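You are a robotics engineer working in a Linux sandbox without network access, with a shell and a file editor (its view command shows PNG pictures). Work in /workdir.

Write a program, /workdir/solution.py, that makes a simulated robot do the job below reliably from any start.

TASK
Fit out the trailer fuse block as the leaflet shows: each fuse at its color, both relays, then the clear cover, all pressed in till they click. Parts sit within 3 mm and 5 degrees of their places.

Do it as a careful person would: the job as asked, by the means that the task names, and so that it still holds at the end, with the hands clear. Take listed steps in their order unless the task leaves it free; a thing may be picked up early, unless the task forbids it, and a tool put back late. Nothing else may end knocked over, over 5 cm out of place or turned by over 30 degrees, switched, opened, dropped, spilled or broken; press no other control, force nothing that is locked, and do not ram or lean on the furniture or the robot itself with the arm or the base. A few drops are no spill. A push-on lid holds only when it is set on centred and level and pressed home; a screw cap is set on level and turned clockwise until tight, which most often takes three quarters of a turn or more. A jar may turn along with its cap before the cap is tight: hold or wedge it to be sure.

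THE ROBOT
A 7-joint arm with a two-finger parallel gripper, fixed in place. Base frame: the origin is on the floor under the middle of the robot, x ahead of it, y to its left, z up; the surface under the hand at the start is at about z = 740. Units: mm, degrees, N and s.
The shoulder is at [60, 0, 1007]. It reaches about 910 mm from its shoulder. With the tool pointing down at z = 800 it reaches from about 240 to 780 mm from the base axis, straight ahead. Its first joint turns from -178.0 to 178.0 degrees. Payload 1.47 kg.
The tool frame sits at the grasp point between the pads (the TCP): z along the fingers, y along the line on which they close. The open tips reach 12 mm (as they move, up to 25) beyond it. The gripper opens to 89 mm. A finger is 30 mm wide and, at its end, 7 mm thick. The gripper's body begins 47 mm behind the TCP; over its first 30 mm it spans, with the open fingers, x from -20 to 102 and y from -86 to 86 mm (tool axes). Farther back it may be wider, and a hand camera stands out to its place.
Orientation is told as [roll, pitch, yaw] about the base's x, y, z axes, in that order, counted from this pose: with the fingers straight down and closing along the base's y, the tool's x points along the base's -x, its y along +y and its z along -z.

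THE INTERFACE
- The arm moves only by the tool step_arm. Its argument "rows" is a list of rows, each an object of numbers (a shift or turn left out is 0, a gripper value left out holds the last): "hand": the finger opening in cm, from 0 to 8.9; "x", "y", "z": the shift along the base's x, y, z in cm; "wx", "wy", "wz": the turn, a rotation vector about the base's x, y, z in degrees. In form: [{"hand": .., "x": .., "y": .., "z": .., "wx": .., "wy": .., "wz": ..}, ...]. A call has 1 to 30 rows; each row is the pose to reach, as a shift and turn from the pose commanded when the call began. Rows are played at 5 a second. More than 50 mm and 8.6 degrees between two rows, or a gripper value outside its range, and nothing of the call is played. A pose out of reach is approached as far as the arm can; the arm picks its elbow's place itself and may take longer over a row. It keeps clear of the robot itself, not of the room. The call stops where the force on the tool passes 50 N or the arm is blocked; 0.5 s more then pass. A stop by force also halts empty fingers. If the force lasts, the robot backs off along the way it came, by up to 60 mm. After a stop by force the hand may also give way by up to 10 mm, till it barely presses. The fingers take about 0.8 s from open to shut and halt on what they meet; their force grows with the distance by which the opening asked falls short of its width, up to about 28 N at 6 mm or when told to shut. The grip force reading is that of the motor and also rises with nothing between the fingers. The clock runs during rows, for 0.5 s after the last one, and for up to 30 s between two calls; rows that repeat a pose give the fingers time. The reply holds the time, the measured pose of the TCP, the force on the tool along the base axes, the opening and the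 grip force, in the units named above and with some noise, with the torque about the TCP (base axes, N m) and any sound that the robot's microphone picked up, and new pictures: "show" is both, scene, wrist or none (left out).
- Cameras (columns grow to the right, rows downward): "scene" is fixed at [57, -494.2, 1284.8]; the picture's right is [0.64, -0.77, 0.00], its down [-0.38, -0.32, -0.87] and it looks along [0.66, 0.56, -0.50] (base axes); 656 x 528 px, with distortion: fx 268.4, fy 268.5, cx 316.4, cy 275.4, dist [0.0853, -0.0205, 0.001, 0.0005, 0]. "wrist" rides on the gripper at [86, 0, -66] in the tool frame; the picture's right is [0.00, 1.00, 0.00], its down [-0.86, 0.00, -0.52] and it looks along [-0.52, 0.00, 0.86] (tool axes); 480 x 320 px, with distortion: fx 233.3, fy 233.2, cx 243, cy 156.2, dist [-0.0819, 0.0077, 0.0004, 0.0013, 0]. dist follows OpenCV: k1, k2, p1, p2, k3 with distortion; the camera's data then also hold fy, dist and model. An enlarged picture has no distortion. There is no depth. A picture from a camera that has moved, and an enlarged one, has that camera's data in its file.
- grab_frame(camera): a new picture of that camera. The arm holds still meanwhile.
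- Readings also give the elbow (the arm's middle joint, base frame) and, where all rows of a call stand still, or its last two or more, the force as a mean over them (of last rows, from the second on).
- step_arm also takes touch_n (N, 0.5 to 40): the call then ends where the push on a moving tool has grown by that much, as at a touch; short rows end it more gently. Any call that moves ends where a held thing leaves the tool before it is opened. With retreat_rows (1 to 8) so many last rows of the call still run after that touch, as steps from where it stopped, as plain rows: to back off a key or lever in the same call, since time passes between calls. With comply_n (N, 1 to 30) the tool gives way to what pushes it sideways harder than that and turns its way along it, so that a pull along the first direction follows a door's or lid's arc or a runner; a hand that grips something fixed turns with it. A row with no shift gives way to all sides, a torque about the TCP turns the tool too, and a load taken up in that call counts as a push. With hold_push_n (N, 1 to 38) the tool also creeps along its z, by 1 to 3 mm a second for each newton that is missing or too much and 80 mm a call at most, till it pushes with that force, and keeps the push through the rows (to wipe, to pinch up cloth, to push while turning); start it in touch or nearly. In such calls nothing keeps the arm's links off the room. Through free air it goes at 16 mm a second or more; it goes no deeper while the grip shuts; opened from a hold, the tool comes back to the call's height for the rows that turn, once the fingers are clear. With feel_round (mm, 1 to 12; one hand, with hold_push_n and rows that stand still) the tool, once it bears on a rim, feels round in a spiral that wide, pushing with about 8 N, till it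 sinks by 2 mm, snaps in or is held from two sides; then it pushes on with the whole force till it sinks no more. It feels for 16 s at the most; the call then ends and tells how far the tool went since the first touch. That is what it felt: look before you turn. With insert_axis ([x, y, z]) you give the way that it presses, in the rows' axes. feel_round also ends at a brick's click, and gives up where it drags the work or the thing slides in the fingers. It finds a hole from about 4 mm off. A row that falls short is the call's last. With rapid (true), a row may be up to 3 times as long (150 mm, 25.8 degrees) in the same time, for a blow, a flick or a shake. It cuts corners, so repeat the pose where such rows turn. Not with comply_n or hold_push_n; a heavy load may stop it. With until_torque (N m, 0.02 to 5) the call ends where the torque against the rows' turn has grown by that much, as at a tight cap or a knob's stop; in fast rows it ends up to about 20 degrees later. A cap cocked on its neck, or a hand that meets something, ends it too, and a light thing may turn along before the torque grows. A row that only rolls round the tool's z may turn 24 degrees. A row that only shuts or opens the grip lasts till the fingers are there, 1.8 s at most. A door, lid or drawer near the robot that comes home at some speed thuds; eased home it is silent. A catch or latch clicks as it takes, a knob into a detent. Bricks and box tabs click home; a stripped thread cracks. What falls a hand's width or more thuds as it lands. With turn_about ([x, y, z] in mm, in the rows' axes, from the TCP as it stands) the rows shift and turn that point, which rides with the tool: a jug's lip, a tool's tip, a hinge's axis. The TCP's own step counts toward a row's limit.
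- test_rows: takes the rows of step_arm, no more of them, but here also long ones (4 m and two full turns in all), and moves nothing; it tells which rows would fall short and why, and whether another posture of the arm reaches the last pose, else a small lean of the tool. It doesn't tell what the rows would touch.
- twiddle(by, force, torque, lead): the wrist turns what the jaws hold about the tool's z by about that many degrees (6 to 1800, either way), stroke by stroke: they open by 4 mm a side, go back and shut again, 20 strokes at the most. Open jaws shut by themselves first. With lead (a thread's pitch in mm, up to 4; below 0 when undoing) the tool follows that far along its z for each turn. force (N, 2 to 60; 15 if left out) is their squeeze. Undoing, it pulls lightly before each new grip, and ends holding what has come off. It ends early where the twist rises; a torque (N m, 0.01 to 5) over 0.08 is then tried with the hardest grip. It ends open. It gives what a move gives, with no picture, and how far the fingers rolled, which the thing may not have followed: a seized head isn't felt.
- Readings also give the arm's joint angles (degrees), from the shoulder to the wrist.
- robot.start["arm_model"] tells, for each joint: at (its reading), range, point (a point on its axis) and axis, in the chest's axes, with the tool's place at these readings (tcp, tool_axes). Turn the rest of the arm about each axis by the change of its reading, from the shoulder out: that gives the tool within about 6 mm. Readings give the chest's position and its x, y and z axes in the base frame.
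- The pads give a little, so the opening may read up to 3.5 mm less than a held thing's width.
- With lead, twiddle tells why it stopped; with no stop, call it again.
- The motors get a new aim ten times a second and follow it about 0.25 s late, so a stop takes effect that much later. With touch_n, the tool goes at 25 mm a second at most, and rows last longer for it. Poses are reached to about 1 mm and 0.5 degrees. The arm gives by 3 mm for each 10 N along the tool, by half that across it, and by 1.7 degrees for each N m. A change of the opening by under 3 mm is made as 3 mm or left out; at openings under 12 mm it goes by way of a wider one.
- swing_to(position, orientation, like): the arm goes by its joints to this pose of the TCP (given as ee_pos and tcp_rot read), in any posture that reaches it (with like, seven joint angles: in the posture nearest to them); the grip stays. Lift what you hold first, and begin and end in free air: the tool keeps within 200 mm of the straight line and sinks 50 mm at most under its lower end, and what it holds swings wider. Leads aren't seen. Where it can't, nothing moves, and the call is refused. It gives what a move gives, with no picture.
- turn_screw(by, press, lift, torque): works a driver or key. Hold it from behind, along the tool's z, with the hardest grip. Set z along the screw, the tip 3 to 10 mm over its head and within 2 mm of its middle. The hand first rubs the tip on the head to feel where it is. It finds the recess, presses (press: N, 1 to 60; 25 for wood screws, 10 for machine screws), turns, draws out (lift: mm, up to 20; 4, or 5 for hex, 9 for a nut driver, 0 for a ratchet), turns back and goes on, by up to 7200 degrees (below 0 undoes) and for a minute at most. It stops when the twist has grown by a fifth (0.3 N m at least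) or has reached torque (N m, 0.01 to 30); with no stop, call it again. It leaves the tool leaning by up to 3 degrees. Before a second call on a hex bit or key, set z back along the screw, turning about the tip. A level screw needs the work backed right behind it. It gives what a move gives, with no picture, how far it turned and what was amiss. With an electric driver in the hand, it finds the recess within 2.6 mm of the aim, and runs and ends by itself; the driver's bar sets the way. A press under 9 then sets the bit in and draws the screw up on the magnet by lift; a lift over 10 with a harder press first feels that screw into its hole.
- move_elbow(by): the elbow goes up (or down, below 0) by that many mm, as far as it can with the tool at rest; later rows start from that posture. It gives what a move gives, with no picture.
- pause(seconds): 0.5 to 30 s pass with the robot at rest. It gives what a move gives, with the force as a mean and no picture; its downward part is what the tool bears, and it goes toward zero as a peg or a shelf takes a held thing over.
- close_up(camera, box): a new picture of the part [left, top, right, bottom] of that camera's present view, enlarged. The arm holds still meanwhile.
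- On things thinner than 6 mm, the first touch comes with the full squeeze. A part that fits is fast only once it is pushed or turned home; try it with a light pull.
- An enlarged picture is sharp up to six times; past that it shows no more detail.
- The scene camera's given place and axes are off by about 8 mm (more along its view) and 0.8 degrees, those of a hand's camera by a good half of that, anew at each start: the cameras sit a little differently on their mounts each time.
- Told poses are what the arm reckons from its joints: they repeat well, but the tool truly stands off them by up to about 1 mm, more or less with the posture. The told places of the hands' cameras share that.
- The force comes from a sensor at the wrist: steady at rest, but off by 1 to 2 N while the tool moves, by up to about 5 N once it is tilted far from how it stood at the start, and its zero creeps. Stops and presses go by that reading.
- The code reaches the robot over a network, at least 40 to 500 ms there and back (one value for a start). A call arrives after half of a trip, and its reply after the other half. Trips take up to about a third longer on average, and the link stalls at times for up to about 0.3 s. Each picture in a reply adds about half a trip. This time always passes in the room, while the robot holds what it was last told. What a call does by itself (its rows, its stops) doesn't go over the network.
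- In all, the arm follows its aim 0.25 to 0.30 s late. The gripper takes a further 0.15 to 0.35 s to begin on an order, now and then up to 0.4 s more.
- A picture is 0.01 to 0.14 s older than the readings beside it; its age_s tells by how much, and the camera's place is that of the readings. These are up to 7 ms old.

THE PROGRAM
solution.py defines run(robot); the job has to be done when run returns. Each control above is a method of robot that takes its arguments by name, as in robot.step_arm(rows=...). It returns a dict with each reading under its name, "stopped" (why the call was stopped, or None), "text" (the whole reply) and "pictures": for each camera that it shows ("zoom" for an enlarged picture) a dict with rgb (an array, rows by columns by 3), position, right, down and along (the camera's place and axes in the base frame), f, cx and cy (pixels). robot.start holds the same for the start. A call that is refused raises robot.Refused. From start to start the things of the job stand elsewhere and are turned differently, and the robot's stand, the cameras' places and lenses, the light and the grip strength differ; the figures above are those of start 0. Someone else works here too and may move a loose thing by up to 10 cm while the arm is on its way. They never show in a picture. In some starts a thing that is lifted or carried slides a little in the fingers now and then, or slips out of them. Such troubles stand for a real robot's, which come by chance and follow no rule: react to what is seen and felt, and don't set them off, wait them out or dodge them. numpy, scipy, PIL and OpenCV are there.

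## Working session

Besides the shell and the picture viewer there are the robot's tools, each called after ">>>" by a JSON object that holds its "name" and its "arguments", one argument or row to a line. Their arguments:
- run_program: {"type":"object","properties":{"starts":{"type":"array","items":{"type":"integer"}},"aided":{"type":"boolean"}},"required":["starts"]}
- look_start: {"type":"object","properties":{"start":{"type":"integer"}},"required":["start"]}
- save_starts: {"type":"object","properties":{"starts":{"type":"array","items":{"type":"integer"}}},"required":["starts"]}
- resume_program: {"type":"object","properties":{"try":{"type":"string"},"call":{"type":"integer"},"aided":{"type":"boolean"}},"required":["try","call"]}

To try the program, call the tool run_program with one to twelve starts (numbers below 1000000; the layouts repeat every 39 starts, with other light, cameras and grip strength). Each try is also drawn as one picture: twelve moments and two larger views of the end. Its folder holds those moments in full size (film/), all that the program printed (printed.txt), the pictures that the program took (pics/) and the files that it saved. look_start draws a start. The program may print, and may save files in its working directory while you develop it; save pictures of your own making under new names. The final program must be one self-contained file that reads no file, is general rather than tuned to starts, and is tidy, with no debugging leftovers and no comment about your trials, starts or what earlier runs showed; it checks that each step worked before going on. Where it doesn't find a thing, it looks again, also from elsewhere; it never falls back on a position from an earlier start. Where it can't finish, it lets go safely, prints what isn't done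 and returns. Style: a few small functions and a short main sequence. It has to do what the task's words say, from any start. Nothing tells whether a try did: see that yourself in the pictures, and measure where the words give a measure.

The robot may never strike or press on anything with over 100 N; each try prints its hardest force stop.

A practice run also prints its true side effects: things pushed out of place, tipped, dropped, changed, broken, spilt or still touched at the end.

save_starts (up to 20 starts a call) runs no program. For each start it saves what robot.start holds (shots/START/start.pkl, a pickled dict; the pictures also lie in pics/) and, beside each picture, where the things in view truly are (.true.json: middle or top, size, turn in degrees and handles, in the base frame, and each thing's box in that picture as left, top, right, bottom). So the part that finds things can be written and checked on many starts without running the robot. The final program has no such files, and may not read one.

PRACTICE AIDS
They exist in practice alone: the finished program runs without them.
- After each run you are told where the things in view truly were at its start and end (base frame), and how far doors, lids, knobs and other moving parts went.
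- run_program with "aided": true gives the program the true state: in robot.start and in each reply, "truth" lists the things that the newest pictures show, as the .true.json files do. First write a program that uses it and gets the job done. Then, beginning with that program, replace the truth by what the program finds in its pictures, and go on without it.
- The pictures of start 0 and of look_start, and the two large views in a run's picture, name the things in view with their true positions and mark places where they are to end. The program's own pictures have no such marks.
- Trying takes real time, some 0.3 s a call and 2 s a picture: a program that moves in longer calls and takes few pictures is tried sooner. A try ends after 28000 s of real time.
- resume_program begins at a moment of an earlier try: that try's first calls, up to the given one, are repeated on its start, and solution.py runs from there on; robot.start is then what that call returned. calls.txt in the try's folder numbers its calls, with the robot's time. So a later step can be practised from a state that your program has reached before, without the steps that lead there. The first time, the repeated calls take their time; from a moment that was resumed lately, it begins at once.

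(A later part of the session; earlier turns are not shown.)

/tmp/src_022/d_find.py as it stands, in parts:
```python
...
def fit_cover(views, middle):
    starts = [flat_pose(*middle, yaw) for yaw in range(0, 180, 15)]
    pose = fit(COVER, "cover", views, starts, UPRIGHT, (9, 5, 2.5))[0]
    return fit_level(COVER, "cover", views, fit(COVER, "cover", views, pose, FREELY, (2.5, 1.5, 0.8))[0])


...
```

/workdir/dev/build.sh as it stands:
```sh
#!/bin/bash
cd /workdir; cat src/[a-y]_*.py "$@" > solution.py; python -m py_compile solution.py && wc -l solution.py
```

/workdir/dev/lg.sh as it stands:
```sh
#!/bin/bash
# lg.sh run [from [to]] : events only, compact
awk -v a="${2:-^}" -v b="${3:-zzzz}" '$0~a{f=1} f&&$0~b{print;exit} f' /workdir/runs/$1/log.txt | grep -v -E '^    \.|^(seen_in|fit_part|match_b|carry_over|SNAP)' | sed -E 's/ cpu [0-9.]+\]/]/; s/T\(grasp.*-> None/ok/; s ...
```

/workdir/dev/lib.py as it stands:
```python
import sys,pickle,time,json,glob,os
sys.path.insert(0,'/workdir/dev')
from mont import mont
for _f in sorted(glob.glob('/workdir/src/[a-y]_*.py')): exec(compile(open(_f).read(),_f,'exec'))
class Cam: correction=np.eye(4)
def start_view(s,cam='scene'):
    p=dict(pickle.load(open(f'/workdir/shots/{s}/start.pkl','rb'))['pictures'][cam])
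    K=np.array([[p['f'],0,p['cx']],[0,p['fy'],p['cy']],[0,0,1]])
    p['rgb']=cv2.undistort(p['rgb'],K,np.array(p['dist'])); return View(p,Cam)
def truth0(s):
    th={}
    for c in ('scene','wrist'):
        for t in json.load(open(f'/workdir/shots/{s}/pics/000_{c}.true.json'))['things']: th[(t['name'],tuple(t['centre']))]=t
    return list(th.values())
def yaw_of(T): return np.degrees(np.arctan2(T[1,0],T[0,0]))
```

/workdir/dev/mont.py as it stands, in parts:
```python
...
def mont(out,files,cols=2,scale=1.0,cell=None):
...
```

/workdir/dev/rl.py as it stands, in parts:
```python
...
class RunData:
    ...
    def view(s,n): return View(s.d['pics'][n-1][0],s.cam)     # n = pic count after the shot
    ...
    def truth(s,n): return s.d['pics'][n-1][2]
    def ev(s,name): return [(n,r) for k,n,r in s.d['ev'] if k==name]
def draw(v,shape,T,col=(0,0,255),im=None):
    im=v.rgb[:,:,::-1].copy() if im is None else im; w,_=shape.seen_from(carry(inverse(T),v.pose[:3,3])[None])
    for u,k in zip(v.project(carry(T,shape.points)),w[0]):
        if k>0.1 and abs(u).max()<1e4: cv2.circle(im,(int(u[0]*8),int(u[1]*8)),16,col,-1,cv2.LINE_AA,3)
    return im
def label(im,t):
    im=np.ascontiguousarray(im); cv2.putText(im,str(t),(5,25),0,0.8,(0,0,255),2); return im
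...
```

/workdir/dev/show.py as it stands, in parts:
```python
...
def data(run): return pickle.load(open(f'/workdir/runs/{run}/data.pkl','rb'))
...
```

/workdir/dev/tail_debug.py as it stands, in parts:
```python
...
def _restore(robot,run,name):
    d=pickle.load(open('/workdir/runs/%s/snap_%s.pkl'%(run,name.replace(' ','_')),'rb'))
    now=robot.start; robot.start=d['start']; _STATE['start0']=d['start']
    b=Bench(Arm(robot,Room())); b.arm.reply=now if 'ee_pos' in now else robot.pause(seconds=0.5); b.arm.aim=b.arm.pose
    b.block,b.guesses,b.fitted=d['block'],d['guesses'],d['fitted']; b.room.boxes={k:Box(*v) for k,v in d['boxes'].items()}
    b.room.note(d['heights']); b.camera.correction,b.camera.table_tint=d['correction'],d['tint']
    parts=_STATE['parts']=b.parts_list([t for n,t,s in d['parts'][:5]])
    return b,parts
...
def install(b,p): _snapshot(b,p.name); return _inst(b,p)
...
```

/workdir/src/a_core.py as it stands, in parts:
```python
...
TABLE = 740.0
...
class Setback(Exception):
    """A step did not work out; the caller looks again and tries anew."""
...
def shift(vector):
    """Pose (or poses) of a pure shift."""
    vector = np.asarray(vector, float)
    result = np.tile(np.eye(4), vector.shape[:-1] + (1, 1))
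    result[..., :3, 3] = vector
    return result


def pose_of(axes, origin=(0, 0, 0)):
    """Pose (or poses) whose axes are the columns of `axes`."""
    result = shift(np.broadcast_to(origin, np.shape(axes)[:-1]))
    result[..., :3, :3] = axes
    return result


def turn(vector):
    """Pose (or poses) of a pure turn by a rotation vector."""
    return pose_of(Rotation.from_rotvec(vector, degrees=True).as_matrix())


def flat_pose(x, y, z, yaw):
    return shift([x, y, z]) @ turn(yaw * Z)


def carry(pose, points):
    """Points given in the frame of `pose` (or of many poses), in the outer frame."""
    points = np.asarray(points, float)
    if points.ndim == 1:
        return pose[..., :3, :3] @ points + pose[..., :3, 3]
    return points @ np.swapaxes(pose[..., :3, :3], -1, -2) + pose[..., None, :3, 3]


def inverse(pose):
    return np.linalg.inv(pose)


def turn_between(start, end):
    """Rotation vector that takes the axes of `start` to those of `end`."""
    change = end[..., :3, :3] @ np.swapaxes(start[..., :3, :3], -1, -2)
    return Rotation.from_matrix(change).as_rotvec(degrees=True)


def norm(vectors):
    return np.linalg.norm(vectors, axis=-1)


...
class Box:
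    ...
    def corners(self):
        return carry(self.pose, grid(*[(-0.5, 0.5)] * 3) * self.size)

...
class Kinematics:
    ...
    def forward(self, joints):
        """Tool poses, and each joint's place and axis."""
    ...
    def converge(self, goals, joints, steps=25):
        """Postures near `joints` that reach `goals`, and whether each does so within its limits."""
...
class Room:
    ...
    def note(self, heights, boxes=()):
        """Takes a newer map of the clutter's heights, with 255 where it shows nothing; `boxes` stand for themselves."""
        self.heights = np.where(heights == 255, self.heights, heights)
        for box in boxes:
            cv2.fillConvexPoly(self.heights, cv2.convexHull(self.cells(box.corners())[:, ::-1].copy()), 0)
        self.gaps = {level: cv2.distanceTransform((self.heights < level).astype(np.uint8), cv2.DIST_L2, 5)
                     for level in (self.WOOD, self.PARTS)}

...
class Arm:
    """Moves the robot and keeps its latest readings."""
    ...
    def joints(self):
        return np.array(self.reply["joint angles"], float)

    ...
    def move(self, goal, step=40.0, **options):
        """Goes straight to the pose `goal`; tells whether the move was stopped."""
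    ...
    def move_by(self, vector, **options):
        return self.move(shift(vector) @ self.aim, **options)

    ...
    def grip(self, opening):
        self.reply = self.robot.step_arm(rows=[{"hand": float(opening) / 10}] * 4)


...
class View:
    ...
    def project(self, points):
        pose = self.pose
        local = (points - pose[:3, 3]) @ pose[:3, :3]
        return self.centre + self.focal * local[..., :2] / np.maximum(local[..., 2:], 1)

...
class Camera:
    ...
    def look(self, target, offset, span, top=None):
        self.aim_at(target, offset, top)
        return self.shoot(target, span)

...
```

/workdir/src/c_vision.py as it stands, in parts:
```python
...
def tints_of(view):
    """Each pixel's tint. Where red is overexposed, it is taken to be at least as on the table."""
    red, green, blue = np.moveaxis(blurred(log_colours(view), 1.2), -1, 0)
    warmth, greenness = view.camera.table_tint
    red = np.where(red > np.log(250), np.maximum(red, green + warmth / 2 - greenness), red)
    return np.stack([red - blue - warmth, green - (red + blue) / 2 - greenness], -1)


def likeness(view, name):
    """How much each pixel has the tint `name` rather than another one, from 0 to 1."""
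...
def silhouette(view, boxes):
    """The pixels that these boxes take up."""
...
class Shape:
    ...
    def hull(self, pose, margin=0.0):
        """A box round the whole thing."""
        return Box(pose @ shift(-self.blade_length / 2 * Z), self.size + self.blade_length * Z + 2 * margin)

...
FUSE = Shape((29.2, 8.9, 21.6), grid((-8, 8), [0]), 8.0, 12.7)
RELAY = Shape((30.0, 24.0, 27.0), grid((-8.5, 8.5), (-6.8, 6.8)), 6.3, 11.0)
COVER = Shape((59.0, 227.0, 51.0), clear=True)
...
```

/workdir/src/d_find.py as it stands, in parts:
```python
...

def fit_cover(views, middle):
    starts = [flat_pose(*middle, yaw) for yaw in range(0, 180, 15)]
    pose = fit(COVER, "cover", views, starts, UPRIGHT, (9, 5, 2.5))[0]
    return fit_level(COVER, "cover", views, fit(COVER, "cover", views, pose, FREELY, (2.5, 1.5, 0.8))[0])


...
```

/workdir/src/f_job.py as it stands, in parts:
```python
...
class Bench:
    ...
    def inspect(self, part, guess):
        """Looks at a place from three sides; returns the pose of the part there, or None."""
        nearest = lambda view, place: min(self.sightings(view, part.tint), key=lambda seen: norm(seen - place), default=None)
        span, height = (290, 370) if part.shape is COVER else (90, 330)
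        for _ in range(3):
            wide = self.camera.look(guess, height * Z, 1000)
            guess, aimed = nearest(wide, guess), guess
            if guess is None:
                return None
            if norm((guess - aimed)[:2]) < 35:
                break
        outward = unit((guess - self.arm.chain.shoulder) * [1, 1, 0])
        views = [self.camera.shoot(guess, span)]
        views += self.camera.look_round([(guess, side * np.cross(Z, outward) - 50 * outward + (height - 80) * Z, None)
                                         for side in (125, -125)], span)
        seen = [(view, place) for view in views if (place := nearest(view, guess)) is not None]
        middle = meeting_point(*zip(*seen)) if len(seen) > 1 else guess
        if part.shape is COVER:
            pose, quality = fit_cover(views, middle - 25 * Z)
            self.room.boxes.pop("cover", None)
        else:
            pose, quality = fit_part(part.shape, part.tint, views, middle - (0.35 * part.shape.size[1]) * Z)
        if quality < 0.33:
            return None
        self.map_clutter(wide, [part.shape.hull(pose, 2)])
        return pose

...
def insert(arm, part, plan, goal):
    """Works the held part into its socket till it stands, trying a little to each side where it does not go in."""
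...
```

```bash
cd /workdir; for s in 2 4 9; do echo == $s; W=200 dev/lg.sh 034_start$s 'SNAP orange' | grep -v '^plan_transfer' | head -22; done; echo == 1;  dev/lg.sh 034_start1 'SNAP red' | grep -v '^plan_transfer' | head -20
```

```text
== 2
inspect orange fuse [435.3,67.4,755] -> P([432.3,65,744.5] r[90,0,0]) [p80 c489]
check_place orange fuse -> P([431.9,65.4,744.5] r[90,0,0]) [p81 c493]
touch_down 4.18 3 -> -1.45 [p81 c496]
pick_up -> P([-10,0,27.1] r[-114,-114,24]) [p81 c498]
DROP 4 [-72.2,116.3,106.7]
inspect orange fuse [529,-143.7,765] -> P([574.6,-60.4,754.7] r[68,-72,-72]) [p86 c525]
plan_lay_out orange fuse P([574.6,-60.4,754.7] r[68,-72,-72]) -> None [p86 c525]
plan_slide -> None [p86 c525]
slide_out !! it is out of reach
inspect orange fuse [574.6,-60.4,754.7] -> P([573.8,-60.1,754.3] r[81,-72,-73]) [p90 c540]
plan_lay_out orange fuse P([573.8,-60.1,754.3] r[81,-72,-73]) -> None [p90 c540]
plan_slide -> None [p90 c540]
slide_out !! it is out of reach
inspect orange fuse [573.8,-60.1,754.3] -> P([573.2,-60.2,754.5] r[69,-70,-70]) [p94 c555]
plan_lay_out orange fuse P([573.2,-60.2,754.5] r[69,-70,-70]) -> None [p94 c555]
plan_slide -> None [p94 c555]
slide_out !! it is out of reach
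inspect orange fuse [573.2,-60.2,754.5] -> P([572.7,-60.5,757.6] r[60,-79,-59]) [p98 c570]
plan_lay_out orange fuse P([572.7,-60.5,757.6] r[60,-79,-59]) -> None [p98 c570]
plan_slide -> None [p98 c570]
slide_out !! it is out of reach
inspect orange fuse [572.7,-60.5,757.6] -> P([574.7,-59.2,754.8] r[52,-77,-61]) [p102 c585]
== 4
inspect orange fuse [388.3,0.4,755] -> P([384.9,-3,744.5] r[57,85,85]) [p106 c691]
plan_lay_out orange fuse P([384.9,-3,744.5] r[57,85,85]) -> T(grasp [0,-1.7,-0.3] z[0,-1,-0.03] w29 o41 q[0,-11,0,155,-1,38,-22] q[-30,0,-1,144,-3,35,-118]) [p106 c691]
check_place orange fuse -> P([384.1,-2.8,744.5] r[57,86,86]) [p107 c695]
touch_down 0 3 -> 0.11 [p107 c698]
pick_up -> P([0.1,0,23.5] r[-71,71,-68]) [p107 c699]
inspect orange fuse [406.9,-100.5,765] -> P([399.9,-102.3,744.5] r[-89,15,-15]) [p111 c718]
check_place orange fuse -> P([401,-101.7,744.5] r[-89,15,-15]) [p112 c728]
touch_down 4.18 3 -> -1.45 [p112 c731]
pick_up -> P([-10,0,26.6] r[114,-114,-24]) [p112 c733]
DROP 4 [-140.2,144.4,88.2]
inspect orange fuse [528.9,-244,765] -> P([574.1,-159.7,753.1] r[68,-71,-71]) [p117 c762]
plan_lay_out orange fuse P([574.1,-159.7,753.1] r[68,-71,-71]) -> None [p117 c762]
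plan_slide -> None [p117 c762]
slide_out !! it is out of reach
inspect orange fuse [574.1,-159.7,753.1] -> P([574,-158.4,752.6] r[53,-76,-61]) [p121 c777]
plan_lay_out orange fuse P([574,-158.4,752.6] r[53,-76,-61]) -> None [p121 c777]
plan_slide -> None [p121 c777]
slide_out !! it is out of reach
inspect orange fuse [574,-158.4,752.6] -> P([575.6,-159.2,752.7] r[47,-76,-65]) [p125 c792]
plan_lay_out orange fuse P([575.6,-159.2,752.7] r[47,-76,-65]) -> None [p125 c792]
plan_slide -> None [p125 c792]
slide_out !! it is out of reach
== 9
inspect orange fuse [662.7,200.6,755] -> P([662.4,198.3,744.5] r[89,-14,-14]) [p85 c528]
plan_lay_out orange fuse P([662.4,198.3,744.5] r[89,-14,-14]) -> T(grasp [0,-1.7,0.3] z[-0,-1,0.03] w29 o41 q[19,42,-1,81,-1,58,-52] q[-39,2,-1,142,3,38,48]) [p85 c528]
check_place orange fuse -> P([662.7,198.5,744.5] r[89,-15,-15]) [p86 c532]
touch_down 0 3 -> 0.51 [p86 c535]
pick_up -> P([0.3,0,23.8] r[-68,-68,70]) [p86 c536]
DROP 4 [-24.6,52.9,145.4]
inspect orange fuse [369.6,-250.3,765] -> None [p87 c550]
inspect orange fuse [624.4,49.4,755] -> P([624.4,39.6,753.1] r[68,-72,-72]) [p91 c563]
plan_lay_out orange fuse P([624.4,39.6,753.1] r[68,-72,-72]) -> None [p91 c563]
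plan_slide -> None [p91 c563]
slide_out !! it is out of reach
inspect orange fuse [624.4,39.6,753.1] -> P([610.6,47.7,761.5] r[-85,81,57]) [p95 c578]
plan_lay_out orange fuse P([610.6,47.7,761.5] r[-85,81,57]) -> None [p95 c578]
plan_slide -> (P([617.4,56.6,804.3] r[149,86,21]),[7,16.1,-1.1,120.5,0.1,28.4,-54.2],[110,0,0]) [p95 c578]
touch_down 6 3 -> -6.07 [p95 c583]
slide_out orange fuse P([610.6,47.7,761.5] r[-85,81,57]) -> None [p95 c584]
inspect orange fuse [610.6,47.7,761.5] -> P([623.9,39.5,753.2] r[68,-71,-71]) [p99 c597]
plan_lay_out orange fuse P([623.9,39.5,753.2] r[68,-71,-71]) -> None [p99 c597]
plan_slide -> None [p99 c597]
slide_out !! it is out of reach
inspect orange fuse [623.9,39.5,753.2] -> P([624.1,39.7,753.5] r[69,-70,-70]) [p103 c612]
plan_lay_out orange fuse P([624.1,39.7,753.5] r[69,-70,-70]) -> None [p103 c612]
== 1
inspect red fuse [601.6,182,755] -> P([603.5,185.2,744.5] r[-90,11,-11]) [p50 c315]
plan_lay_out red fuse P([603.5,185.2,744.5] r[-90,11,-11]) -> T(grasp [-0,1.7,6.3] z[0,1,0.03] w29 o41 q[19,29,0,102,2,47,-59] q[12,1,1,143,3,36,-80]) [p50 c315]
check_place red fuse -> P([603.5,185,744.5] r[-90,11,-11]) [p51 c319]
touch_down 0 3 -> 0.11 [p51 c322]
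pick_up -> P([-6.3,0,23.3] r[68,68,70]) [p51 c323]
touch_down 10 3 -> 2.40 [p51 c331]
inspect red fuse [450.4,89.8,765] -> P([450.9,90.3,744.5] r[0,-127,-127]) [p55 c346]
check_place red fuse -> P([451.1,90.8,744.5] r[1,127,127]) [p56 c351]
touch_down 4.23 3 -> -1.37 [p56 c354]
pick_up -> P([-9,0,27.9] r[-112,-112,28]) [p56 c356]
DROP 3 [-11.7,70,169.2]
inspect red fuse [580,-220.8,765] -> None [p57 c371]
install red fuse -> False [p69 c423]
END red fu:[-111,-10,-736],t90 yellow:[0,44,45],t0 green:[0,92,45],t0 blue f:[0,68,46],t0
```

```bash
cd /workdir && cat > dev/drops.py <<'E'
import sys,re,ast; sys.path.insert(0,'/workdir/dev')
from rl import *
for run in sys.argv[1:]:
    r=RunData(run); L=open(f'/workdir/runs/{run}/log.txt').read().split('\n'); why=None; n=0
    for l in L:
        if l.startswith('DROP'): why=l; n=0
        elif 'left the tool' in l and l.startswith('    .') and not why:
            p=ast.literal_eval(re.search(r' (\[[^\]]*\]) \[[^\]]*\] F',l).group(1)); why='SLIP %s call %s'%(carry(inverse(r.block),p).round().tolist(),l.split()[1]); n=0
        elif why and l.startswith('inspect'):
            m=re.search(r'-> P\((\[[^\]]*\]) r(\[[^\]]*\])',l); n+=1
            if m:
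                P=shift(ast.literal_eval(m.group(1)))@turn(np.array(ast.literal_eval(m.group(2)),float))
                print(run,why,'=>',l.split('[')[0][8:],carry(inverse(r.block),P[:3,3]).round().tolist(),'up',P[2,:3].round(1).tolist(),'looks',n,re.search(r'pic \d+',l).group(0)); why=None
        elif why and l.startswith('install'): print(run,why,'=> LOST'); why=None
E
python dev/drops.py 034_start{1,2,4,9} 033_start{3,23} 028_start{3,30} 022_start{6,7,8,26}; grep -h "^fit_part" runs/034_start{2,4,9}/log.txt | sed -E 's/.*\), ([0-9.]+)\).*/\1/' | sort | uniq -c | tr '\n' ' '
```

```text
034_start1 DROP 0 [0.2, 70.9, 132.9] => green fuse  [0.0, 92.0, 62.0] up [0.0, 0.0, 1.0] looks 1 pic 27
034_start1 DROP 3 [-11.7, 70.0, 169.2] => LOST
034_start2 DROP 1 [-82.3, 130.9, 136.4] => blue fuse  [-91.0, 95.0, 4.0] up [-0.0, 1.0, 0.0] looks 2 pic 43
034_start2 DROP 3 [-73.5, 106.5, 117.5] => red fuse  [-125.0, 101.0, 4.0] up [0.0, -1.0, -0.0] looks 2 pic 70
034_start2 DROP 4 [-72.2, 116.3, 106.7] => orange fuse  [46.0, 79.0, 15.0] up [-0.0, 1.0, -0.0] looks 1 pic 86
034_start4 SLIP [-210.0, -30.0, 53.0] call 78 => green fuse  [-208.0, -27.0, 4.0] up [0.0, 1.0, -0.0] looks 1 pic 22
034_start4 DROP 0 [0.0, 69.1, 131.7] => green fuse  [9.0, 151.0, 4.0] up [0.0, 1.0, -0.0] looks 1 pic 28
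034_start4 DROP 1 [-147.9, 23.1, 100.9] => blue fuse  [-161.0, 28.0, 4.0] up [-0.0, 1.0, -0.0] looks 1 pic 44
034_start4 SLIP [-24.0, 127.0, 157.0] call 304 => blue fuse  [-8.0, 155.0, 4.0] up [0.0, -1.0, 0.0] looks 1 pic 54
034_start4 DROP 2 [-30.2, 52.0, 141.6] => yellow fuse  [-116.0, 36.0, 4.0] up [-0.0, 1.0, -0.0] looks 1 pic 79
034_start4 SLIP [77.0, 249.0, 111.0] call 591 => red fuse  [79.0, 333.0, 4.0] up [0.0, 1.0, 0.0] looks 1 pic 95
034_start4 DROP 3 [-150.2, -12.5, 82.9] => red fuse  [-137.0, -46.0, 4.0] up [-0.0, 1.0, -0.0] looks 1 pic 101
034_start4 SLIP [-122.0, 139.0, 85.0] call 701 => orange fuse  [-130.0, 137.0, 4.0] up [-0.0, -1.0, 0.0] looks 1 pic 111
034_start4 DROP 4 [-140.2, 144.4, 88.2] => orange fuse  [45.0, 80.0, 13.0] up [0.0, 1.0, 0.0] looks 1 pic 117
034_start9 DROP 0 [-68.8, 212.8, 165.8] => green fuse  [-91.0, 371.0, 4.0] up [-0.0, 1.0, 0.0] looks 2 pic 28
034_start9 DROP 1 [16.7, 74.9, 156.6] => blue fuse  [-4.0, 26.0, 50.0] up [-0.0, 1.0, 0.0] looks 2 pic 55
034_start9 DROP 2 [-130.3, -71.5, 83.2] => yellow fuse  [-128.0, -60.0, 4.0] up [-0.0, 1.0, 0.0] looks 1 pic 70
034_start9 DROP 3 [-135.4, -48.3, 95.4] => red fuse  [-146.0, -34.0, 4.0] up [-0.0, -1.0, 0.0] looks 1 pic 80
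034_start9 DROP 4 [-24.6, 52.9, 145.4] => orange fuse  [45.0, 79.0, 13.0] up [-0.0, 1.0, -0.0] looks 2 pic 91
033_start3 SLIP [-114.0, 121.0, 120.0] call 375 => orange fuse  [-133.0, 130.0, 4.0] up [0.0, 1.0, -0.0] looks 1 pic 57
033_start23 SLIP [-114.0, 114.0, 103.0] call 345 => red fuse  [-121.0, 134.0, 11.0] up [0.0, -0.0, -1.0] looks 1 pic 51
022_start6 SLIP [-148.0, 265.0, 108.0] call 298 => red fuse  [-131.0, 271.0, 4.0] up [0.0, -1.0, 0.0] looks 1 pic 49
022_start6 SLIP [-211.0, 59.0, 84.0] call 482 => relay 2  [-296.0, 64.0, 15.0] up [-1.0, 0.0, 0.0] looks 1 pic 70
022_start7 SLIP [-190.0, -89.0, 37.0] call 167 => blue fuse  [-190.0, -89.0, 4.0] up [0.0, 1.0, 0.0] looks 1 pic 33
022_start7 SLIP [96.0, -319.0, 127.0] call 655 => cover  [119.0, -307.0, 26.0] up [0.0, 0.0, 1.0] looks 1 pic 87
022_start8 SLIP [-150.0, -59.0, 55.0] call 199 => blue fuse  [-157.0, -57.0, 4.0] up [-0.0, -1.0, -0.0] looks 1 pic 36
022_start8 SLIP [-151.0, -63.0, 83.0] call 425 => orange fuse  [-152.0, -59.0, 4.0] up [0.0, -1.0, -0.0] looks 1 pic 61
022_start8 SLIP [46.0, -309.0, 133.0] call 613 => cover  [39.0, -314.0, 26.0] up [0.0, 0.0, 1.0] looks 1 pic 80
022_start26 SLIP [-3.0, 15.0, 132.0] call 218 => yellow fuse  [95.0, 107.0, 4.0] up [0.0, 1.0, -0.0] looks 1 pic 37
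022_start26 SLIP [-121.0, 208.0, 106.0] call 419 => red fuse  [-109.0, 235.0, 4.0] up [-0.0, 1.0, 0.0] looks 1 pic 68
022_start26 SLIP [-118.0, 144.0, 120.0] call 566 => orange fuse  [-109.0, 172.0, 4.0] up [-0.0, 1.0, -0.0] looks 1 pic 90
022_start26 SLIP [-116.0, -307.0, 55.0] call 701 => relay 2  [-109.0, -290.0, 12.0] up [-0.0, 1.0, -0.0] looks 1 pic 105
      1 0.35       1 0.36       2 0.37       8 0.38       9 0.39       8 0.40       2 0.41       1 0.44       1 0.57       2 0.60       1 0.61       2 0.62       2 0.63       1 0.64       2 0.65       2 0.66       2 0.68       5 0.69       6 0.70       3 0.71       1 0.72       1 0.73       3 0.74       1 0.75       3 0.76       3 0.78       1 0.89 
```

```bash
cd /workdir && cat > /tmp/a.py <<'E'
import sys,re,ast; sys.path.insert(0,'/workdir/dev')
from rl import *
rows=[]
for f in sorted(glob.glob('/workdir/runs/0[123]*/data.pkl')):
    run=f.split('/')[-2]
    if int(run[:3])<17: continue
    r=RunData(run)
    for kind in ('fit_part','fit_cover'):
      for n,res in r.ev(kind) if r.d.get('ev') else []:
        pose,q=res; th=r.truth(n)
        if th is None: continue
        th=th['things'] if isinstance(th,dict) else th
        d,name=min(((norm(np.array(t['centre'])-pose[:3,3]),t['name']) for t in th),default=(999,''))
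        rows.append((kind,round(float(q),2),round(d),name,run,n))
for kind in ('fit_part','fit_cover'):
    R=sorted(x for x in rows if x[0]==kind)
    good=[x for x in R if x[2]<10]; bad=[x for x in R if x[2]>=10]
    print(kind,len(good),'lowest true',[x[1:] for x in good[:10]]); print('  highest false',len(bad),[x[1:] for x in bad[-6:]])
E
python /tmp/a.py
```

```text
fit_part 237 lowest true [(0.39, 5, 'relay', '018_start5', 69), (0.41, 7, 'relay', '022_start7', 78), (0.42, 7, 'relay', '022_start7', 73), (0.45, 3, 'relay', '022_start7', 68), (0.45, 6, 'relay', '022_start8', 66), (0.47, 4, 'relay', '033_start36', 57), (0.5, 4, 'relay', '033_start36', 63), (0.5, 6, 'relay', '018_start10', 51), (0.5, 6, 'relay', '018_start5', 64), (0.5, 6, 'relay', '022_start8', 71)]
  highest false 35 [(0.41, 54, 'blue fuse', '034_start2', 118), (0.41, 55, 'blue fuse', '034_start9', 107), (0.44, 39, 'green fuse', '034_start9', 95), (0.84, 999, '', '033_start23', 51), (0.85, 999, '', '033_start23', 55), (0.86, 999, '', '033_start23', 79)]
fit_cover 28 lowest true [(0.47, 2, 'fuse block cover', '018_start5', 83), (0.47, 5, 'fuse block cover', '018_start5', 79), (0.51, 3, 'fuse block cover', '022_start7', 83), (0.53, 1, 'fuse block cover', '033_start18', 63), (0.54, 1, 'fuse block cover', '022_start8', 80), (0.54, 2, 'fuse block cover', '022_start6', 84), (0.54, 2, 'fuse block cover', '022_start6', 88), (0.54, 2, 'fuse block cover', '022_start6', 100), (0.54, 2, 'fuse block cover', '022_start6', 112), (0.54, 2, 'fuse block cover', '022_start7', 87)]
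  highest false 1 [(0.31, 45, 'fuse block cover', '033_start36', 68)]
```

```bash
cd /workdir && cat > /tmp/a.py <<'E'
import sys,re,ast; sys.path.insert(0,'/workdir/dev')
from rl import *
ims=[]
r=RunData('034_start9'); pose=[x for n,x in r.ev('fit_part') if n==91][0][0]
for n in (88,89,90):
    v=r.view(n); im=draw(v,FUSE,pose); im[likeness(v,'orange')>0.5]=(255,0,255); ims.append(label(cv2.resize(im,(480,320)),n))
r=RunData('033_start36'); pose=[x for n,x in r.ev('fit_cover') if n==68][0][0]
for n in (66,67,68):
    v=r.view(n); ims.append(label(cv2.resize(draw(v,COVER,pose),(480,320)),n))
for run in ('033_start36','033_start3','033_start18'):
    r=RunData(run); v=r.view(len(r.d['pics'])); ims.append(label(cv2.resize(v.rgb[:,:,::-1],(480,320)),run))
mont('/workdir/pics/m.png',ims,3)
E
python /tmp/a.py; dev/lg.sh 033_start36 'SNAP cover' | head
```

```text
fit_cover -> (P([568.4,-564.3,721] r[0,0,111]),0.31) [p68 c483]
inspect cover [571.1,-557.6,765.5] -> None [p68 c483]
fit_cover -> (P([571.2,-558.7,765.5] r[0,0,111]),0.60) [p72 c496]
inspect cover [626.8,-542.1,775] -> P([571.2,-558.7,765.5] r[0,0,111]) [p72 c496]
plan_transfer -> T(grasp [0,-6.4,2] z[-0,-0.56,-0.83] w59 o71 q[-60,67,9,40,27,68,-87] q[-24,31,-4,93,33,77,-132]) [p72 c496]
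touch_down 0 3 -> 0.09 [p72 c502]
pick_up -> P([-6.3,0,23.3] r[-108,108,-33]) [p72 c503]
touch_down 0 4 -> -0.30 [p72 c512]
insert ok [p72 c515]
touch_down 5 3 -> 0.50 [p72 c521]
```

View /workdir/pics/m.png

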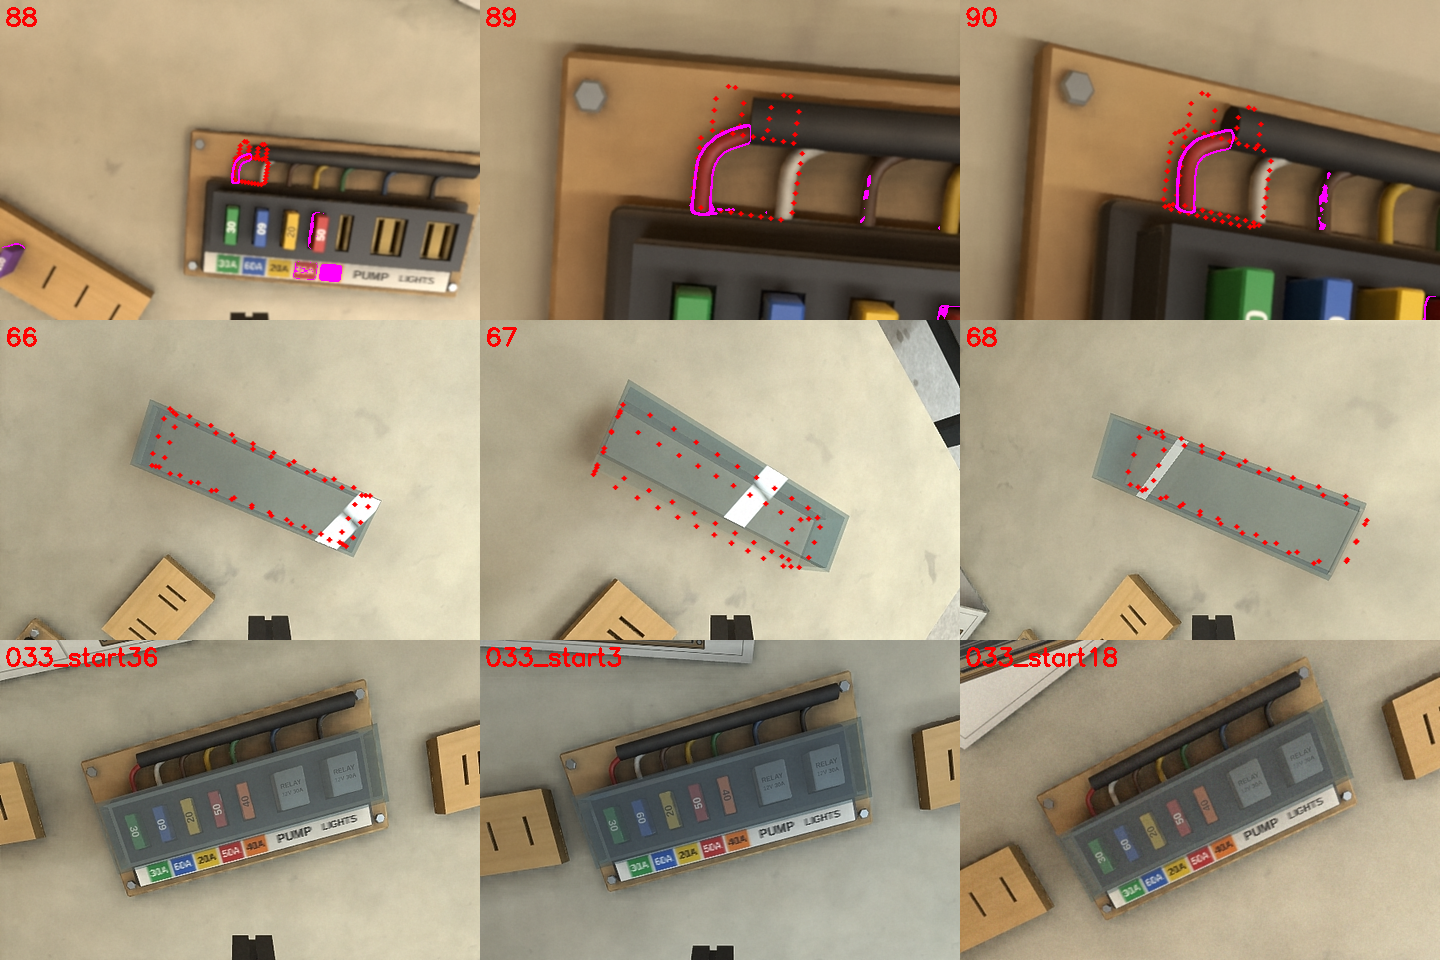

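```bash
cd /workdir && python - <<'E'
import sys; sys.path.insert(0,'dev'); from ed import *
sub(F,'''        if quality < 0.33:
''','''        if quality < {FUSE: 0.5, RELAY: 0.33, COVER: 0.4}[part.shape]:
''')
sub(D,'''def fit_cover(views, middle):
    starts = [flat_pose(*middle, yaw) for yaw in range(0, 180, 15)]
''','''def fit_cover(views, middle):
    starts = [flat_pose(*middle[:2], TABLE + height, yaw) for height in (25.5, 60) for yaw in range(0, 180, 15)]
''')
sub(F,'fit_cover(views, middle - 25 * Z)','fit_cover(views, guess)')
E
cat > dev/exp5.py <<'E'

def _experiment(robot):
    run,dx,dy,dz,yaw=open('/workdir/dev/param.txt').read().split(); dx,dy,dz,yaw=map(float,(dx,dy,dz,yaw))
    b,parts=_restore(robot,run,'cover'); b.seated_height=0
    tr=Arm.travel; done=[]
    def travel(s,goal,joints):
        if len(s.load) and not done:
            done.append(1)
            g=shift(goal[:3,3]+b.block[:3,:3]@[dx,dy,dz])@turn(yaw*Z)@pose_of(goal[:3,:3])
            q,ok=s.chain.converge(g[None],joints[None]); tr(s,g,q[0]); s.move(g); s.grip(80); s.grip(80); s.move_by(50*Z); s.grip(0)
            for off in ([0,0,370],[-50,125,290],[-50,-125,290]):
                b.camera.look(np.r_[g[:2,3],TABLE+35],np.array(off,float),380)
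            th=_PICS[-1][2]; th=th['things'] if isinstance(th,dict) else th
            print('LANDED',[(carry(inverse(b.block),t['centre']).round().tolist(),t['yaw'],t['tilt']) for t in th if 'cover' in t['name']])
            b.guesses['cover'][0]=np.r_[g[:2,3],TABLE+25]
            if os.path.exists('/workdir/dev/stop'): raise SystemExit
            raise Setback('dropped')
        return tr(s,goal,joints)
    Arm.travel=travel
    try: print('installed',install(b,parts[-1]))
    except SystemExit: pass
import os
E
grep -n "SNAP cover" -B3 runs/033_start18/log.txt | cut -c1-120;  dev/lg.sh 033_start18 'SNAP cover' | head -5; touch dev/stop; echo "033_start18 10 -90 10 8" > dev/param.txt; dev/build.sh dev/tail_debug.py dev/exp5.py
```

```text
562-    . 504 step_  927.4 [578.1, -322.4, 884.9] [0.4, 0.7, 180.0] F [-0.4, 0.2, -0.3] w 0.0 [-31, 31, -1, 89, 1, 60, -
563-press_home relay 2 -> None [pic 59 call 504 cpu 0.0]
564-install relay 2 -> True [pic 59 call 504 cpu 5.0]
565:SNAP cover time 927.4
fit_cover -> (P([655,-515.2,765.5] r[0,0,-173]),0.53) [p63 c517]
inspect cover [654.6,-516.5,765.5] -> P([655,-515.2,765.5] r[0,0,-173]) [p63 c517]
plan_transfer -> T(grasp [-0,5.7,1] z[0,0.5,-0.87] w59 o71 q[-32,61,-7,53,-22,48,61] q[-22,21,8,110,-44,49,104]) [p63 c517]
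touch_down 0 3 -> 0.38 [p63 c523]
pick_up -> P([-5.3,0,22.6] r[110,110,29]) [p63 c524]
1477 solution.py
```

```bash
cd /workdir && cat > dev/exp5.py <<'E'

def _experiment(robot):
    dx,dy,dz,yaw,go=map(float,open('/workdir/dev/param.txt').read().split())
    b,parts=_restore(robot,'033_start18','cover'); arm=b.arm; part=parts[-1]
    b.room.boxes.pop('cover',None); b.room.note(b.room.heights,[COVER.hull(flat_pose(655,-515,765.5,7),8)])
    held=shift([-5.3,0,22.6])@turn(np.array([110,110,29.]))
    arm.move_by(110*Z,step=10)
    q0=np.array([-22,21,8,110,-44,49,104.]); t0=arm.chain.forward(q0[None])[0][0]
    g=min((b.block@flat_pose(dx,dy,107+dz,yaw+k)@inverse(held) for k in (0,180)),key=lambda g:norm(turn_between(g,t0)))
    arm.travel(shift(30*Z)@g,arm.chain.converge((shift(30*Z)@g)[None],q0[None])[0][0]); arm.move(g)
    arm.grip(80); arm.grip(80); arm.move_by(60*Z); arm.grip(0)
    c=(g@held)[:3,3]; b.guesses['cover'][0]=np.r_[c[:2],TABLE+25]
    for off in ([0,0,370],[-50,125,290],[-50,-125,290])[:1 if go else 3]:
        b.camera.look(np.r_[c[:2],TABLE+35],np.array(off,float),420)
    th=_PICS[-1][2]; th=th['things'] if isinstance(th,dict) else th
    print('LANDED',[(carry(inverse(b.block),t['centre']).round().tolist(),t['yaw'],t['tilt']) for t in th if 'cover' in t['name']])
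    if go: print('installed',install(b,part))
E
echo "10 -90 10 8 0" > dev/param.txt; dev/build.sh dev/tail_debug.py dev/exp5.py
```

```text
1472 solution.py
```

>>> {"name": "resume_program", "arguments": {
  "try": "033_start18",
  "call": 524,
  "aided": true
}}

```text
start 18: the program ran to its end; ended at 983 s after 19 calls; force stops 3, the hardest at 50 N; side effects: none; picture: runs/035_start18/film.png
truly, at the start (base frame, mm): red fuse middle [559.0, 135.0, 765.0], turned 90.0 degrees; yellow fuse middle [688.0, 40.0, 744.0], turned -94.0 degrees; green fuse middle [458.0, -31.0, 744.0], turned -160.0 degrees; orange fuse middle [661.0, -59.0, 744.0], turned 163.0 degrees; blue fuse middle [400.0, -172.0, 744.0], turned -144.0 degrees; relay middle [452.0, -348.0, 752.0], turned -27.0 degrees; relay middle [395.0, -435.0, 752.0], turned -144.0 degrees; fuse block cover middle [655.0, -515.0, 765.0], turned -83.0 degrees; purple fuse middle [590.0, 68.0, 765.0], turned -90.0 degrees; fuse holder middle [590.0, 50.0, 750.0], turned -90.0 degrees
truly, at the end (base frame, mm): red fuse middle [580.0, -220.0, 786.0], turned -90.0 degrees; yellow fuse middle [580.0, -196.0, 785.0], turned -90.0 degrees; green fuse middle [580.0, -148.0, 785.0], turned -90.0 degrees; orange fuse middle [580.0, -244.0, 785.0], turned -90.0 degrees; blue fuse middle [580.0, -172.0, 785.0], turned -90.0 degrees; relay middle [580.0, -282.0, 789.0], turned -90.0 degrees; relay middle [580.0, -325.0, 789.0], turned -90.0 degrees; fuse block cover middle [709.0, -310.0, 765.0], turned -86.0 degrees; relay holder middle [555.0, -480.0, 750.0], turned -90.0 degrees; leaflet middle [841.0, -262.0, 873.0], turned -83.0 degrees
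LANDED [([129.0, -71.0, 25.0], -86.0, 180)]
```

```bash
cd /workdir && echo "25 -150 20 15 0" > dev/param.txt
```

```text
(no output)
```

>>> {"name": "resume_program", "arguments": {
  "try": "033_start18",
  "call": 524,
  "aided": true
}}

```text
start 18: the program ran to its end; ended at 984 s after 19 calls; force stops 0; side effects: none; picture: runs/036_start18/film.png
truly, at the start (base frame, mm): red fuse middle [559.0, 135.0, 765.0], turned 90.0 degrees; yellow fuse middle [688.0, 40.0, 744.0], turned -94.0 degrees; green fuse middle [458.0, -31.0, 744.0], turned -160.0 degrees; orange fuse middle [661.0, -59.0, 744.0], turned 163.0 degrees; blue fuse middle [400.0, -172.0, 744.0], turned -144.0 degrees; relay middle [452.0, -348.0, 752.0], turned -27.0 degrees; relay middle [395.0, -435.0, 752.0], turned -144.0 degrees; fuse block cover middle [655.0, -515.0, 765.0], turned -83.0 degrees; purple fuse middle [590.0, 68.0, 765.0], turned -90.0 degrees; fuse holder middle [590.0, 50.0, 750.0], turned -90.0 degrees
truly, at the end (base frame, mm): red fuse middle [580.0, -220.0, 785.0], turned -90.0 degrees; yellow fuse middle [580.0, -196.0, 785.0], turned -90.0 degrees; green fuse middle [580.0, -148.0, 785.0], turned -90.0 degrees; orange fuse middle [580.0, -244.0, 785.0], turned -90.0 degrees; blue fuse middle [580.0, -172.0, 785.0], turned -90.0 degrees; relay middle [580.0, -282.0, 789.0], turned -90.0 degrees; relay middle [580.0, -325.0, 789.0], turned -90.0 degrees; fuse block cover middle [620.0, -372.0, 803.0], turned -54.0 degrees; relay holder middle [555.0, -480.0, 750.0], turned -90.0 degrees; leaflet middle [841.0, -262.0, 873.0], turned -83.0 degrees
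LANDED [([40.0, -133.0, 63.0], -54.0, 20)]
```

```bash
cd /workdir && echo "4 -25 5 2 0" > dev/param.txt
```

```text
(no output)
```

>>> {"name": "resume_program", "arguments": {
  "try": "033_start18",
  "call": 524,
  "aided": true
}}

```text
start 18: the program ran to its end; ended at 985 s after 19 calls; force stops 0; side effects: none; picture: runs/037_start18/film.png
truly, at the start (base frame, mm): red fuse middle [559.0, 135.0, 765.0], turned 90.0 degrees; yellow fuse middle [688.0, 40.0, 744.0], turned -94.0 degrees; green fuse middle [458.0, -31.0, 744.0], turned -160.0 degrees; orange fuse middle [661.0, -59.0, 744.0], turned 163.0 degrees; blue fuse middle [400.0, -172.0, 744.0], turned -144.0 degrees; relay middle [452.0, -348.0, 752.0], turned -27.0 degrees; relay middle [395.0, -435.0, 752.0], turned -144.0 degrees; fuse block cover middle [655.0, -515.0, 765.0], turned -83.0 degrees; purple fuse middle [590.0, 68.0, 765.0], turned -90.0 degrees; fuse holder middle [590.0, 50.0, 750.0], turned -90.0 degrees
truly, at the end (base frame, mm): red fuse middle [580.0, -220.0, 785.0], turned -90.0 degrees; yellow fuse middle [580.0, -196.0, 785.0], turned -90.0 degrees; green fuse middle [580.0, -148.0, 785.0], turned -90.0 degrees; orange fuse middle [580.0, -244.0, 785.0], turned -90.0 degrees; blue fuse middle [580.0, -172.0, 785.0], turned -90.0 degrees; relay middle [580.0, -282.0, 789.0], turned -90.0 degrees; relay middle [580.0, -325.0, 789.0], turned -90.0 degrees; fuse block cover middle [708.0, -281.0, 765.0], turned -83.0 degrees; relay holder middle [555.0, -480.0, 750.0], turned -90.0 degrees; leaflet middle [841.0, -262.0, 873.0], turned -83.0 degrees
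LANDED [([128.0, -42.0, 25.0], -83.0, 180)]
```

```bash
cd /workdir && echo "35 -60 20 -5 0" > dev/param.txt
```

```text
(no output)
```

>>> {"name": "resume_program", "arguments": {
  "try": "033_start18",
  "call": 524,
  "aided": true
}}

```text
start 18: the program ran to its end; ended at 987 s after 19 calls; force stops 0; side effects: none; picture: runs/038_start18/film.png
truly, at the start (base frame, mm): red fuse middle [559.0, 135.0, 765.0], turned 90.0 degrees; yellow fuse middle [688.0, 40.0, 744.0], turned -94.0 degrees; green fuse middle [458.0, -31.0, 744.0], turned -160.0 degrees; orange fuse middle [661.0, -59.0, 744.0], turned 163.0 degrees; blue fuse middle [400.0, -172.0, 744.0], turned -144.0 degrees; relay middle [452.0, -348.0, 752.0], turned -27.0 degrees; relay middle [395.0, -435.0, 752.0], turned -144.0 degrees; fuse block cover middle [655.0, -515.0, 765.0], turned -83.0 degrees; purple fuse middle [590.0, 68.0, 765.0], turned -90.0 degrees; fuse holder middle [590.0, 50.0, 750.0], turned -90.0 degrees
truly, at the end (base frame, mm): 
LANDED []
```

```bash
cd /workdir && cat > /tmp/a.py <<'E'
import sys,re,ast; sys.path.insert(0,'/workdir/dev')
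from rl import *
ims=[]
for run in ('035','036','037','038'):
    r=RunData(run+'_start18')
    for n in (1,2,3):
        v=r.view(n); im=v.rgb[:,:,::-1].copy()
        ims.append(label(cv2.resize(im,(420,280)),run))
mont('/workdir/pics/m.png',ims,3)
E
python /tmp/a.py
```

```text
(no output)
```

View /workdir/pics/m.png

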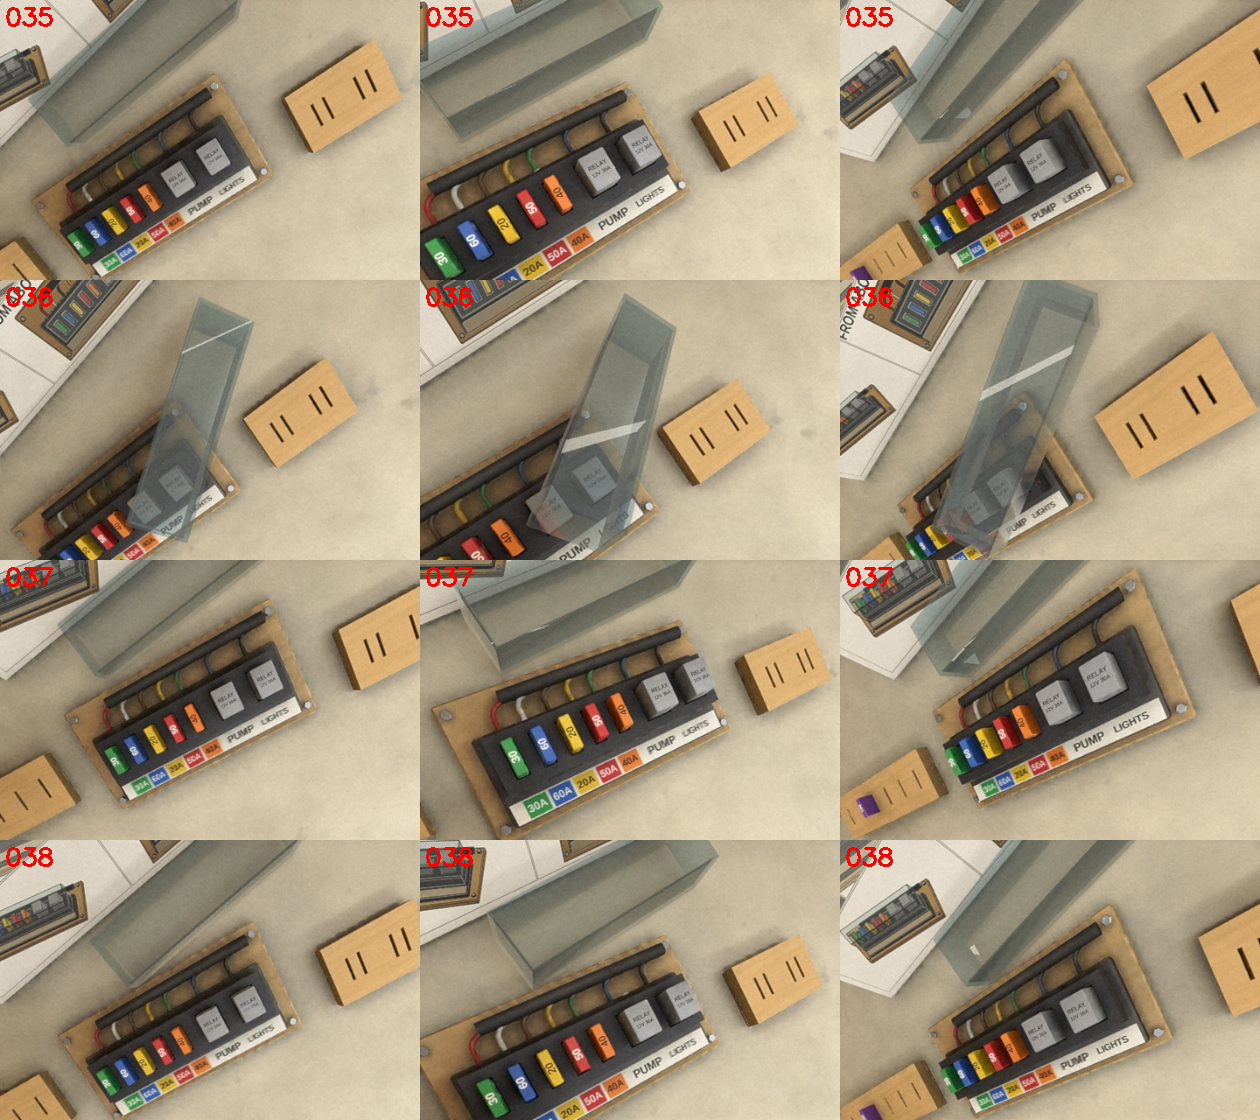

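```bash
cd /workdir; cat > /tmp/a.py <<'E'
import sys,re,ast; sys.path.insert(0,'/workdir/dev')
from rl import *
def openness(views,pose,ch):
    tot=0
    for view in views:
        whole=silhouette(view,[COVER.hull(pose)]); face=silhouette(view,[Box(pose@shift(-25.5*Z),(59,227,0))])
        w=tints_of(view)[...,0].clip(-0.4,0.1) if ch==0 else np.log(view.rgb[...,0]+8.0)
        tot+=np.corrcoef(face[whole],w[whole])[0,1]
    return tot/len(views)
def show(tag,views,pose):
    print(tag,[[round(openness(views,pose@turn(a*Y),ch),2) for a in (0,90,180,270)] for ch in (0,1)])
for f in sorted(glob.glob('/workdir/runs/0[23]*/data.pkl')):
    run=f.split('/')[-2]; r=RunData(run)
    for n,(pose,q) in (r.ev('fit_cover') if r.d.get('ev') else [])[:1]:
        if q>0.4: show(run,[r.view(k) for k in (n-2,n-1,n)],pose)
for run,c in (('035',(709,-310)),('037',(708,-281)),('038',(712,-290)),('036',(620,-372))):
    r=RunData(run+'_start18'); views=[r.view(k) for k in (1,2,3)]
    pose,q=fit_cover(views,np.r_[c,0]); print(pose[:3,3].round(),pose[2,:3].round(2),round(q,2)); show(run,views,pose)
E
python /tmp/a.py 2>&1 | sed 's/np.float64//g; s/[()]//g'
```

```text
numpy/lib/_function_base_impl.py:3065: RuntimeWarning: invalid value encountered in divide
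  c /= stddev[:, None]
numpy/lib/_function_base_impl.py:3066: RuntimeWarning: invalid value encountered in divide
  c /= stddev[None, :]
022_start26 [[0.24, -0.0, nan, -0.22], [0.11, -0.11, nan, -0.33]]
022_start6 [[0.28, 0.19, -0.49, -0.34], [0.19, 0.03, -0.43, -0.5]]
022_start7 [[0.33, -0.26, nan, 0.09], [0.17, -0.2, nan, -0.13]]
022_start8 [[0.22, -0.05, nan, -0.1], [0.06, -0.05, nan, -0.31]]
027_start6 [[0.46, 0.39, -0.61, -0.46], [0.32, 0.24, -0.44, -0.54]]
028_start3 [[0.27, 0.01, nan, -0.21], [0.12, -0.08, nan, -0.39]]
028_start30 [[0.18, -0.3, nan, 0.12], [0.01, -0.44, nan, 0.06]]
033_start18 [[0.28, -0.06, nan, -0.02], [0.11, -0.3, nan, -0.06]]
033_start3 [[0.26, 0.02, nan, -0.2], [0.14, -0.07, nan, -0.4]]
[ 710. -311.  766.] [-0.  0.  1.] 0.45
035 [[0.7, -0.57, -0.15, 0.14], [0.19, -0.21, 0.16, -0.27]]
[ 712. -281.  766.] [0. 0. 1.] 0.42
037 [[0.56, 0.11, 0.02, -0.54], [0.07, -0.27, 0.37, -0.15]]
[ 704. -328.  766.] [ 0. -0.  1.] 0.46
038 [[0.69, 0.02, -0.25, -0.51], [0.38, -0.33, 0.01, -0.33]]
[ 619. -370.  771.] [-0.  0.  1.] 0.3
036 [[0.15, 0.13, nan, -0.07], [-0.02, 0.06, nan, -0.15]]
```

```bash
cd /workdir && cat > /tmp/a.py <<'E'
import sys,re,ast; sys.path.insert(0,'/workdir/dev')
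from rl import *
ims=[]
def add(v,pose,tag):
    p=v.project(COVER.hull(pose,8).corners()); x0,y0=np.maximum(p.min(0),0).astype(int); x1,y1=p.max(0).astype(int)
    w=tints_of(v)[...,0]; w=cv2.applyColorMap(((w.clip(-0.4,0.1)+0.4)*510).astype(np.uint8),cv2.COLORMAP_JET)
    for im in (v.rgb[:,:,::-1].copy(),w):
        if im is w:
          q=v.project(Box(pose@shift(25.5*Z),(59,227,0)).corners()).astype(np.int32); cv2.polylines(im,[cv2.convexHull(q)],True,(255,255,255),1)
        c=im[y0:y1,x0:x1]; s=min(400/c.shape[1],260/c.shape[0]); ims.append(label(cv2.resize(c,None,fx=s,fy=s),tag))
r=RunData('033_start18'); n,(pose,q)=r.ev('fit_cover')[0]
for k in (n-1,n): add(r.view(k),pose,'up')
for run,c in (('037',(708,-281)),('038',(712,-290))):
    r=RunData(run+'_start18'); views=[r.view(k) for k in (1,2,3)]
    pose,q=fit_cover(views,np.r_[c,0])
    for v in views[:2]: add(v,pose,run)
mont('/workdir/pics/m.png',ims,4)
E
python /tmp/a.py
```

```text
(no output)
```

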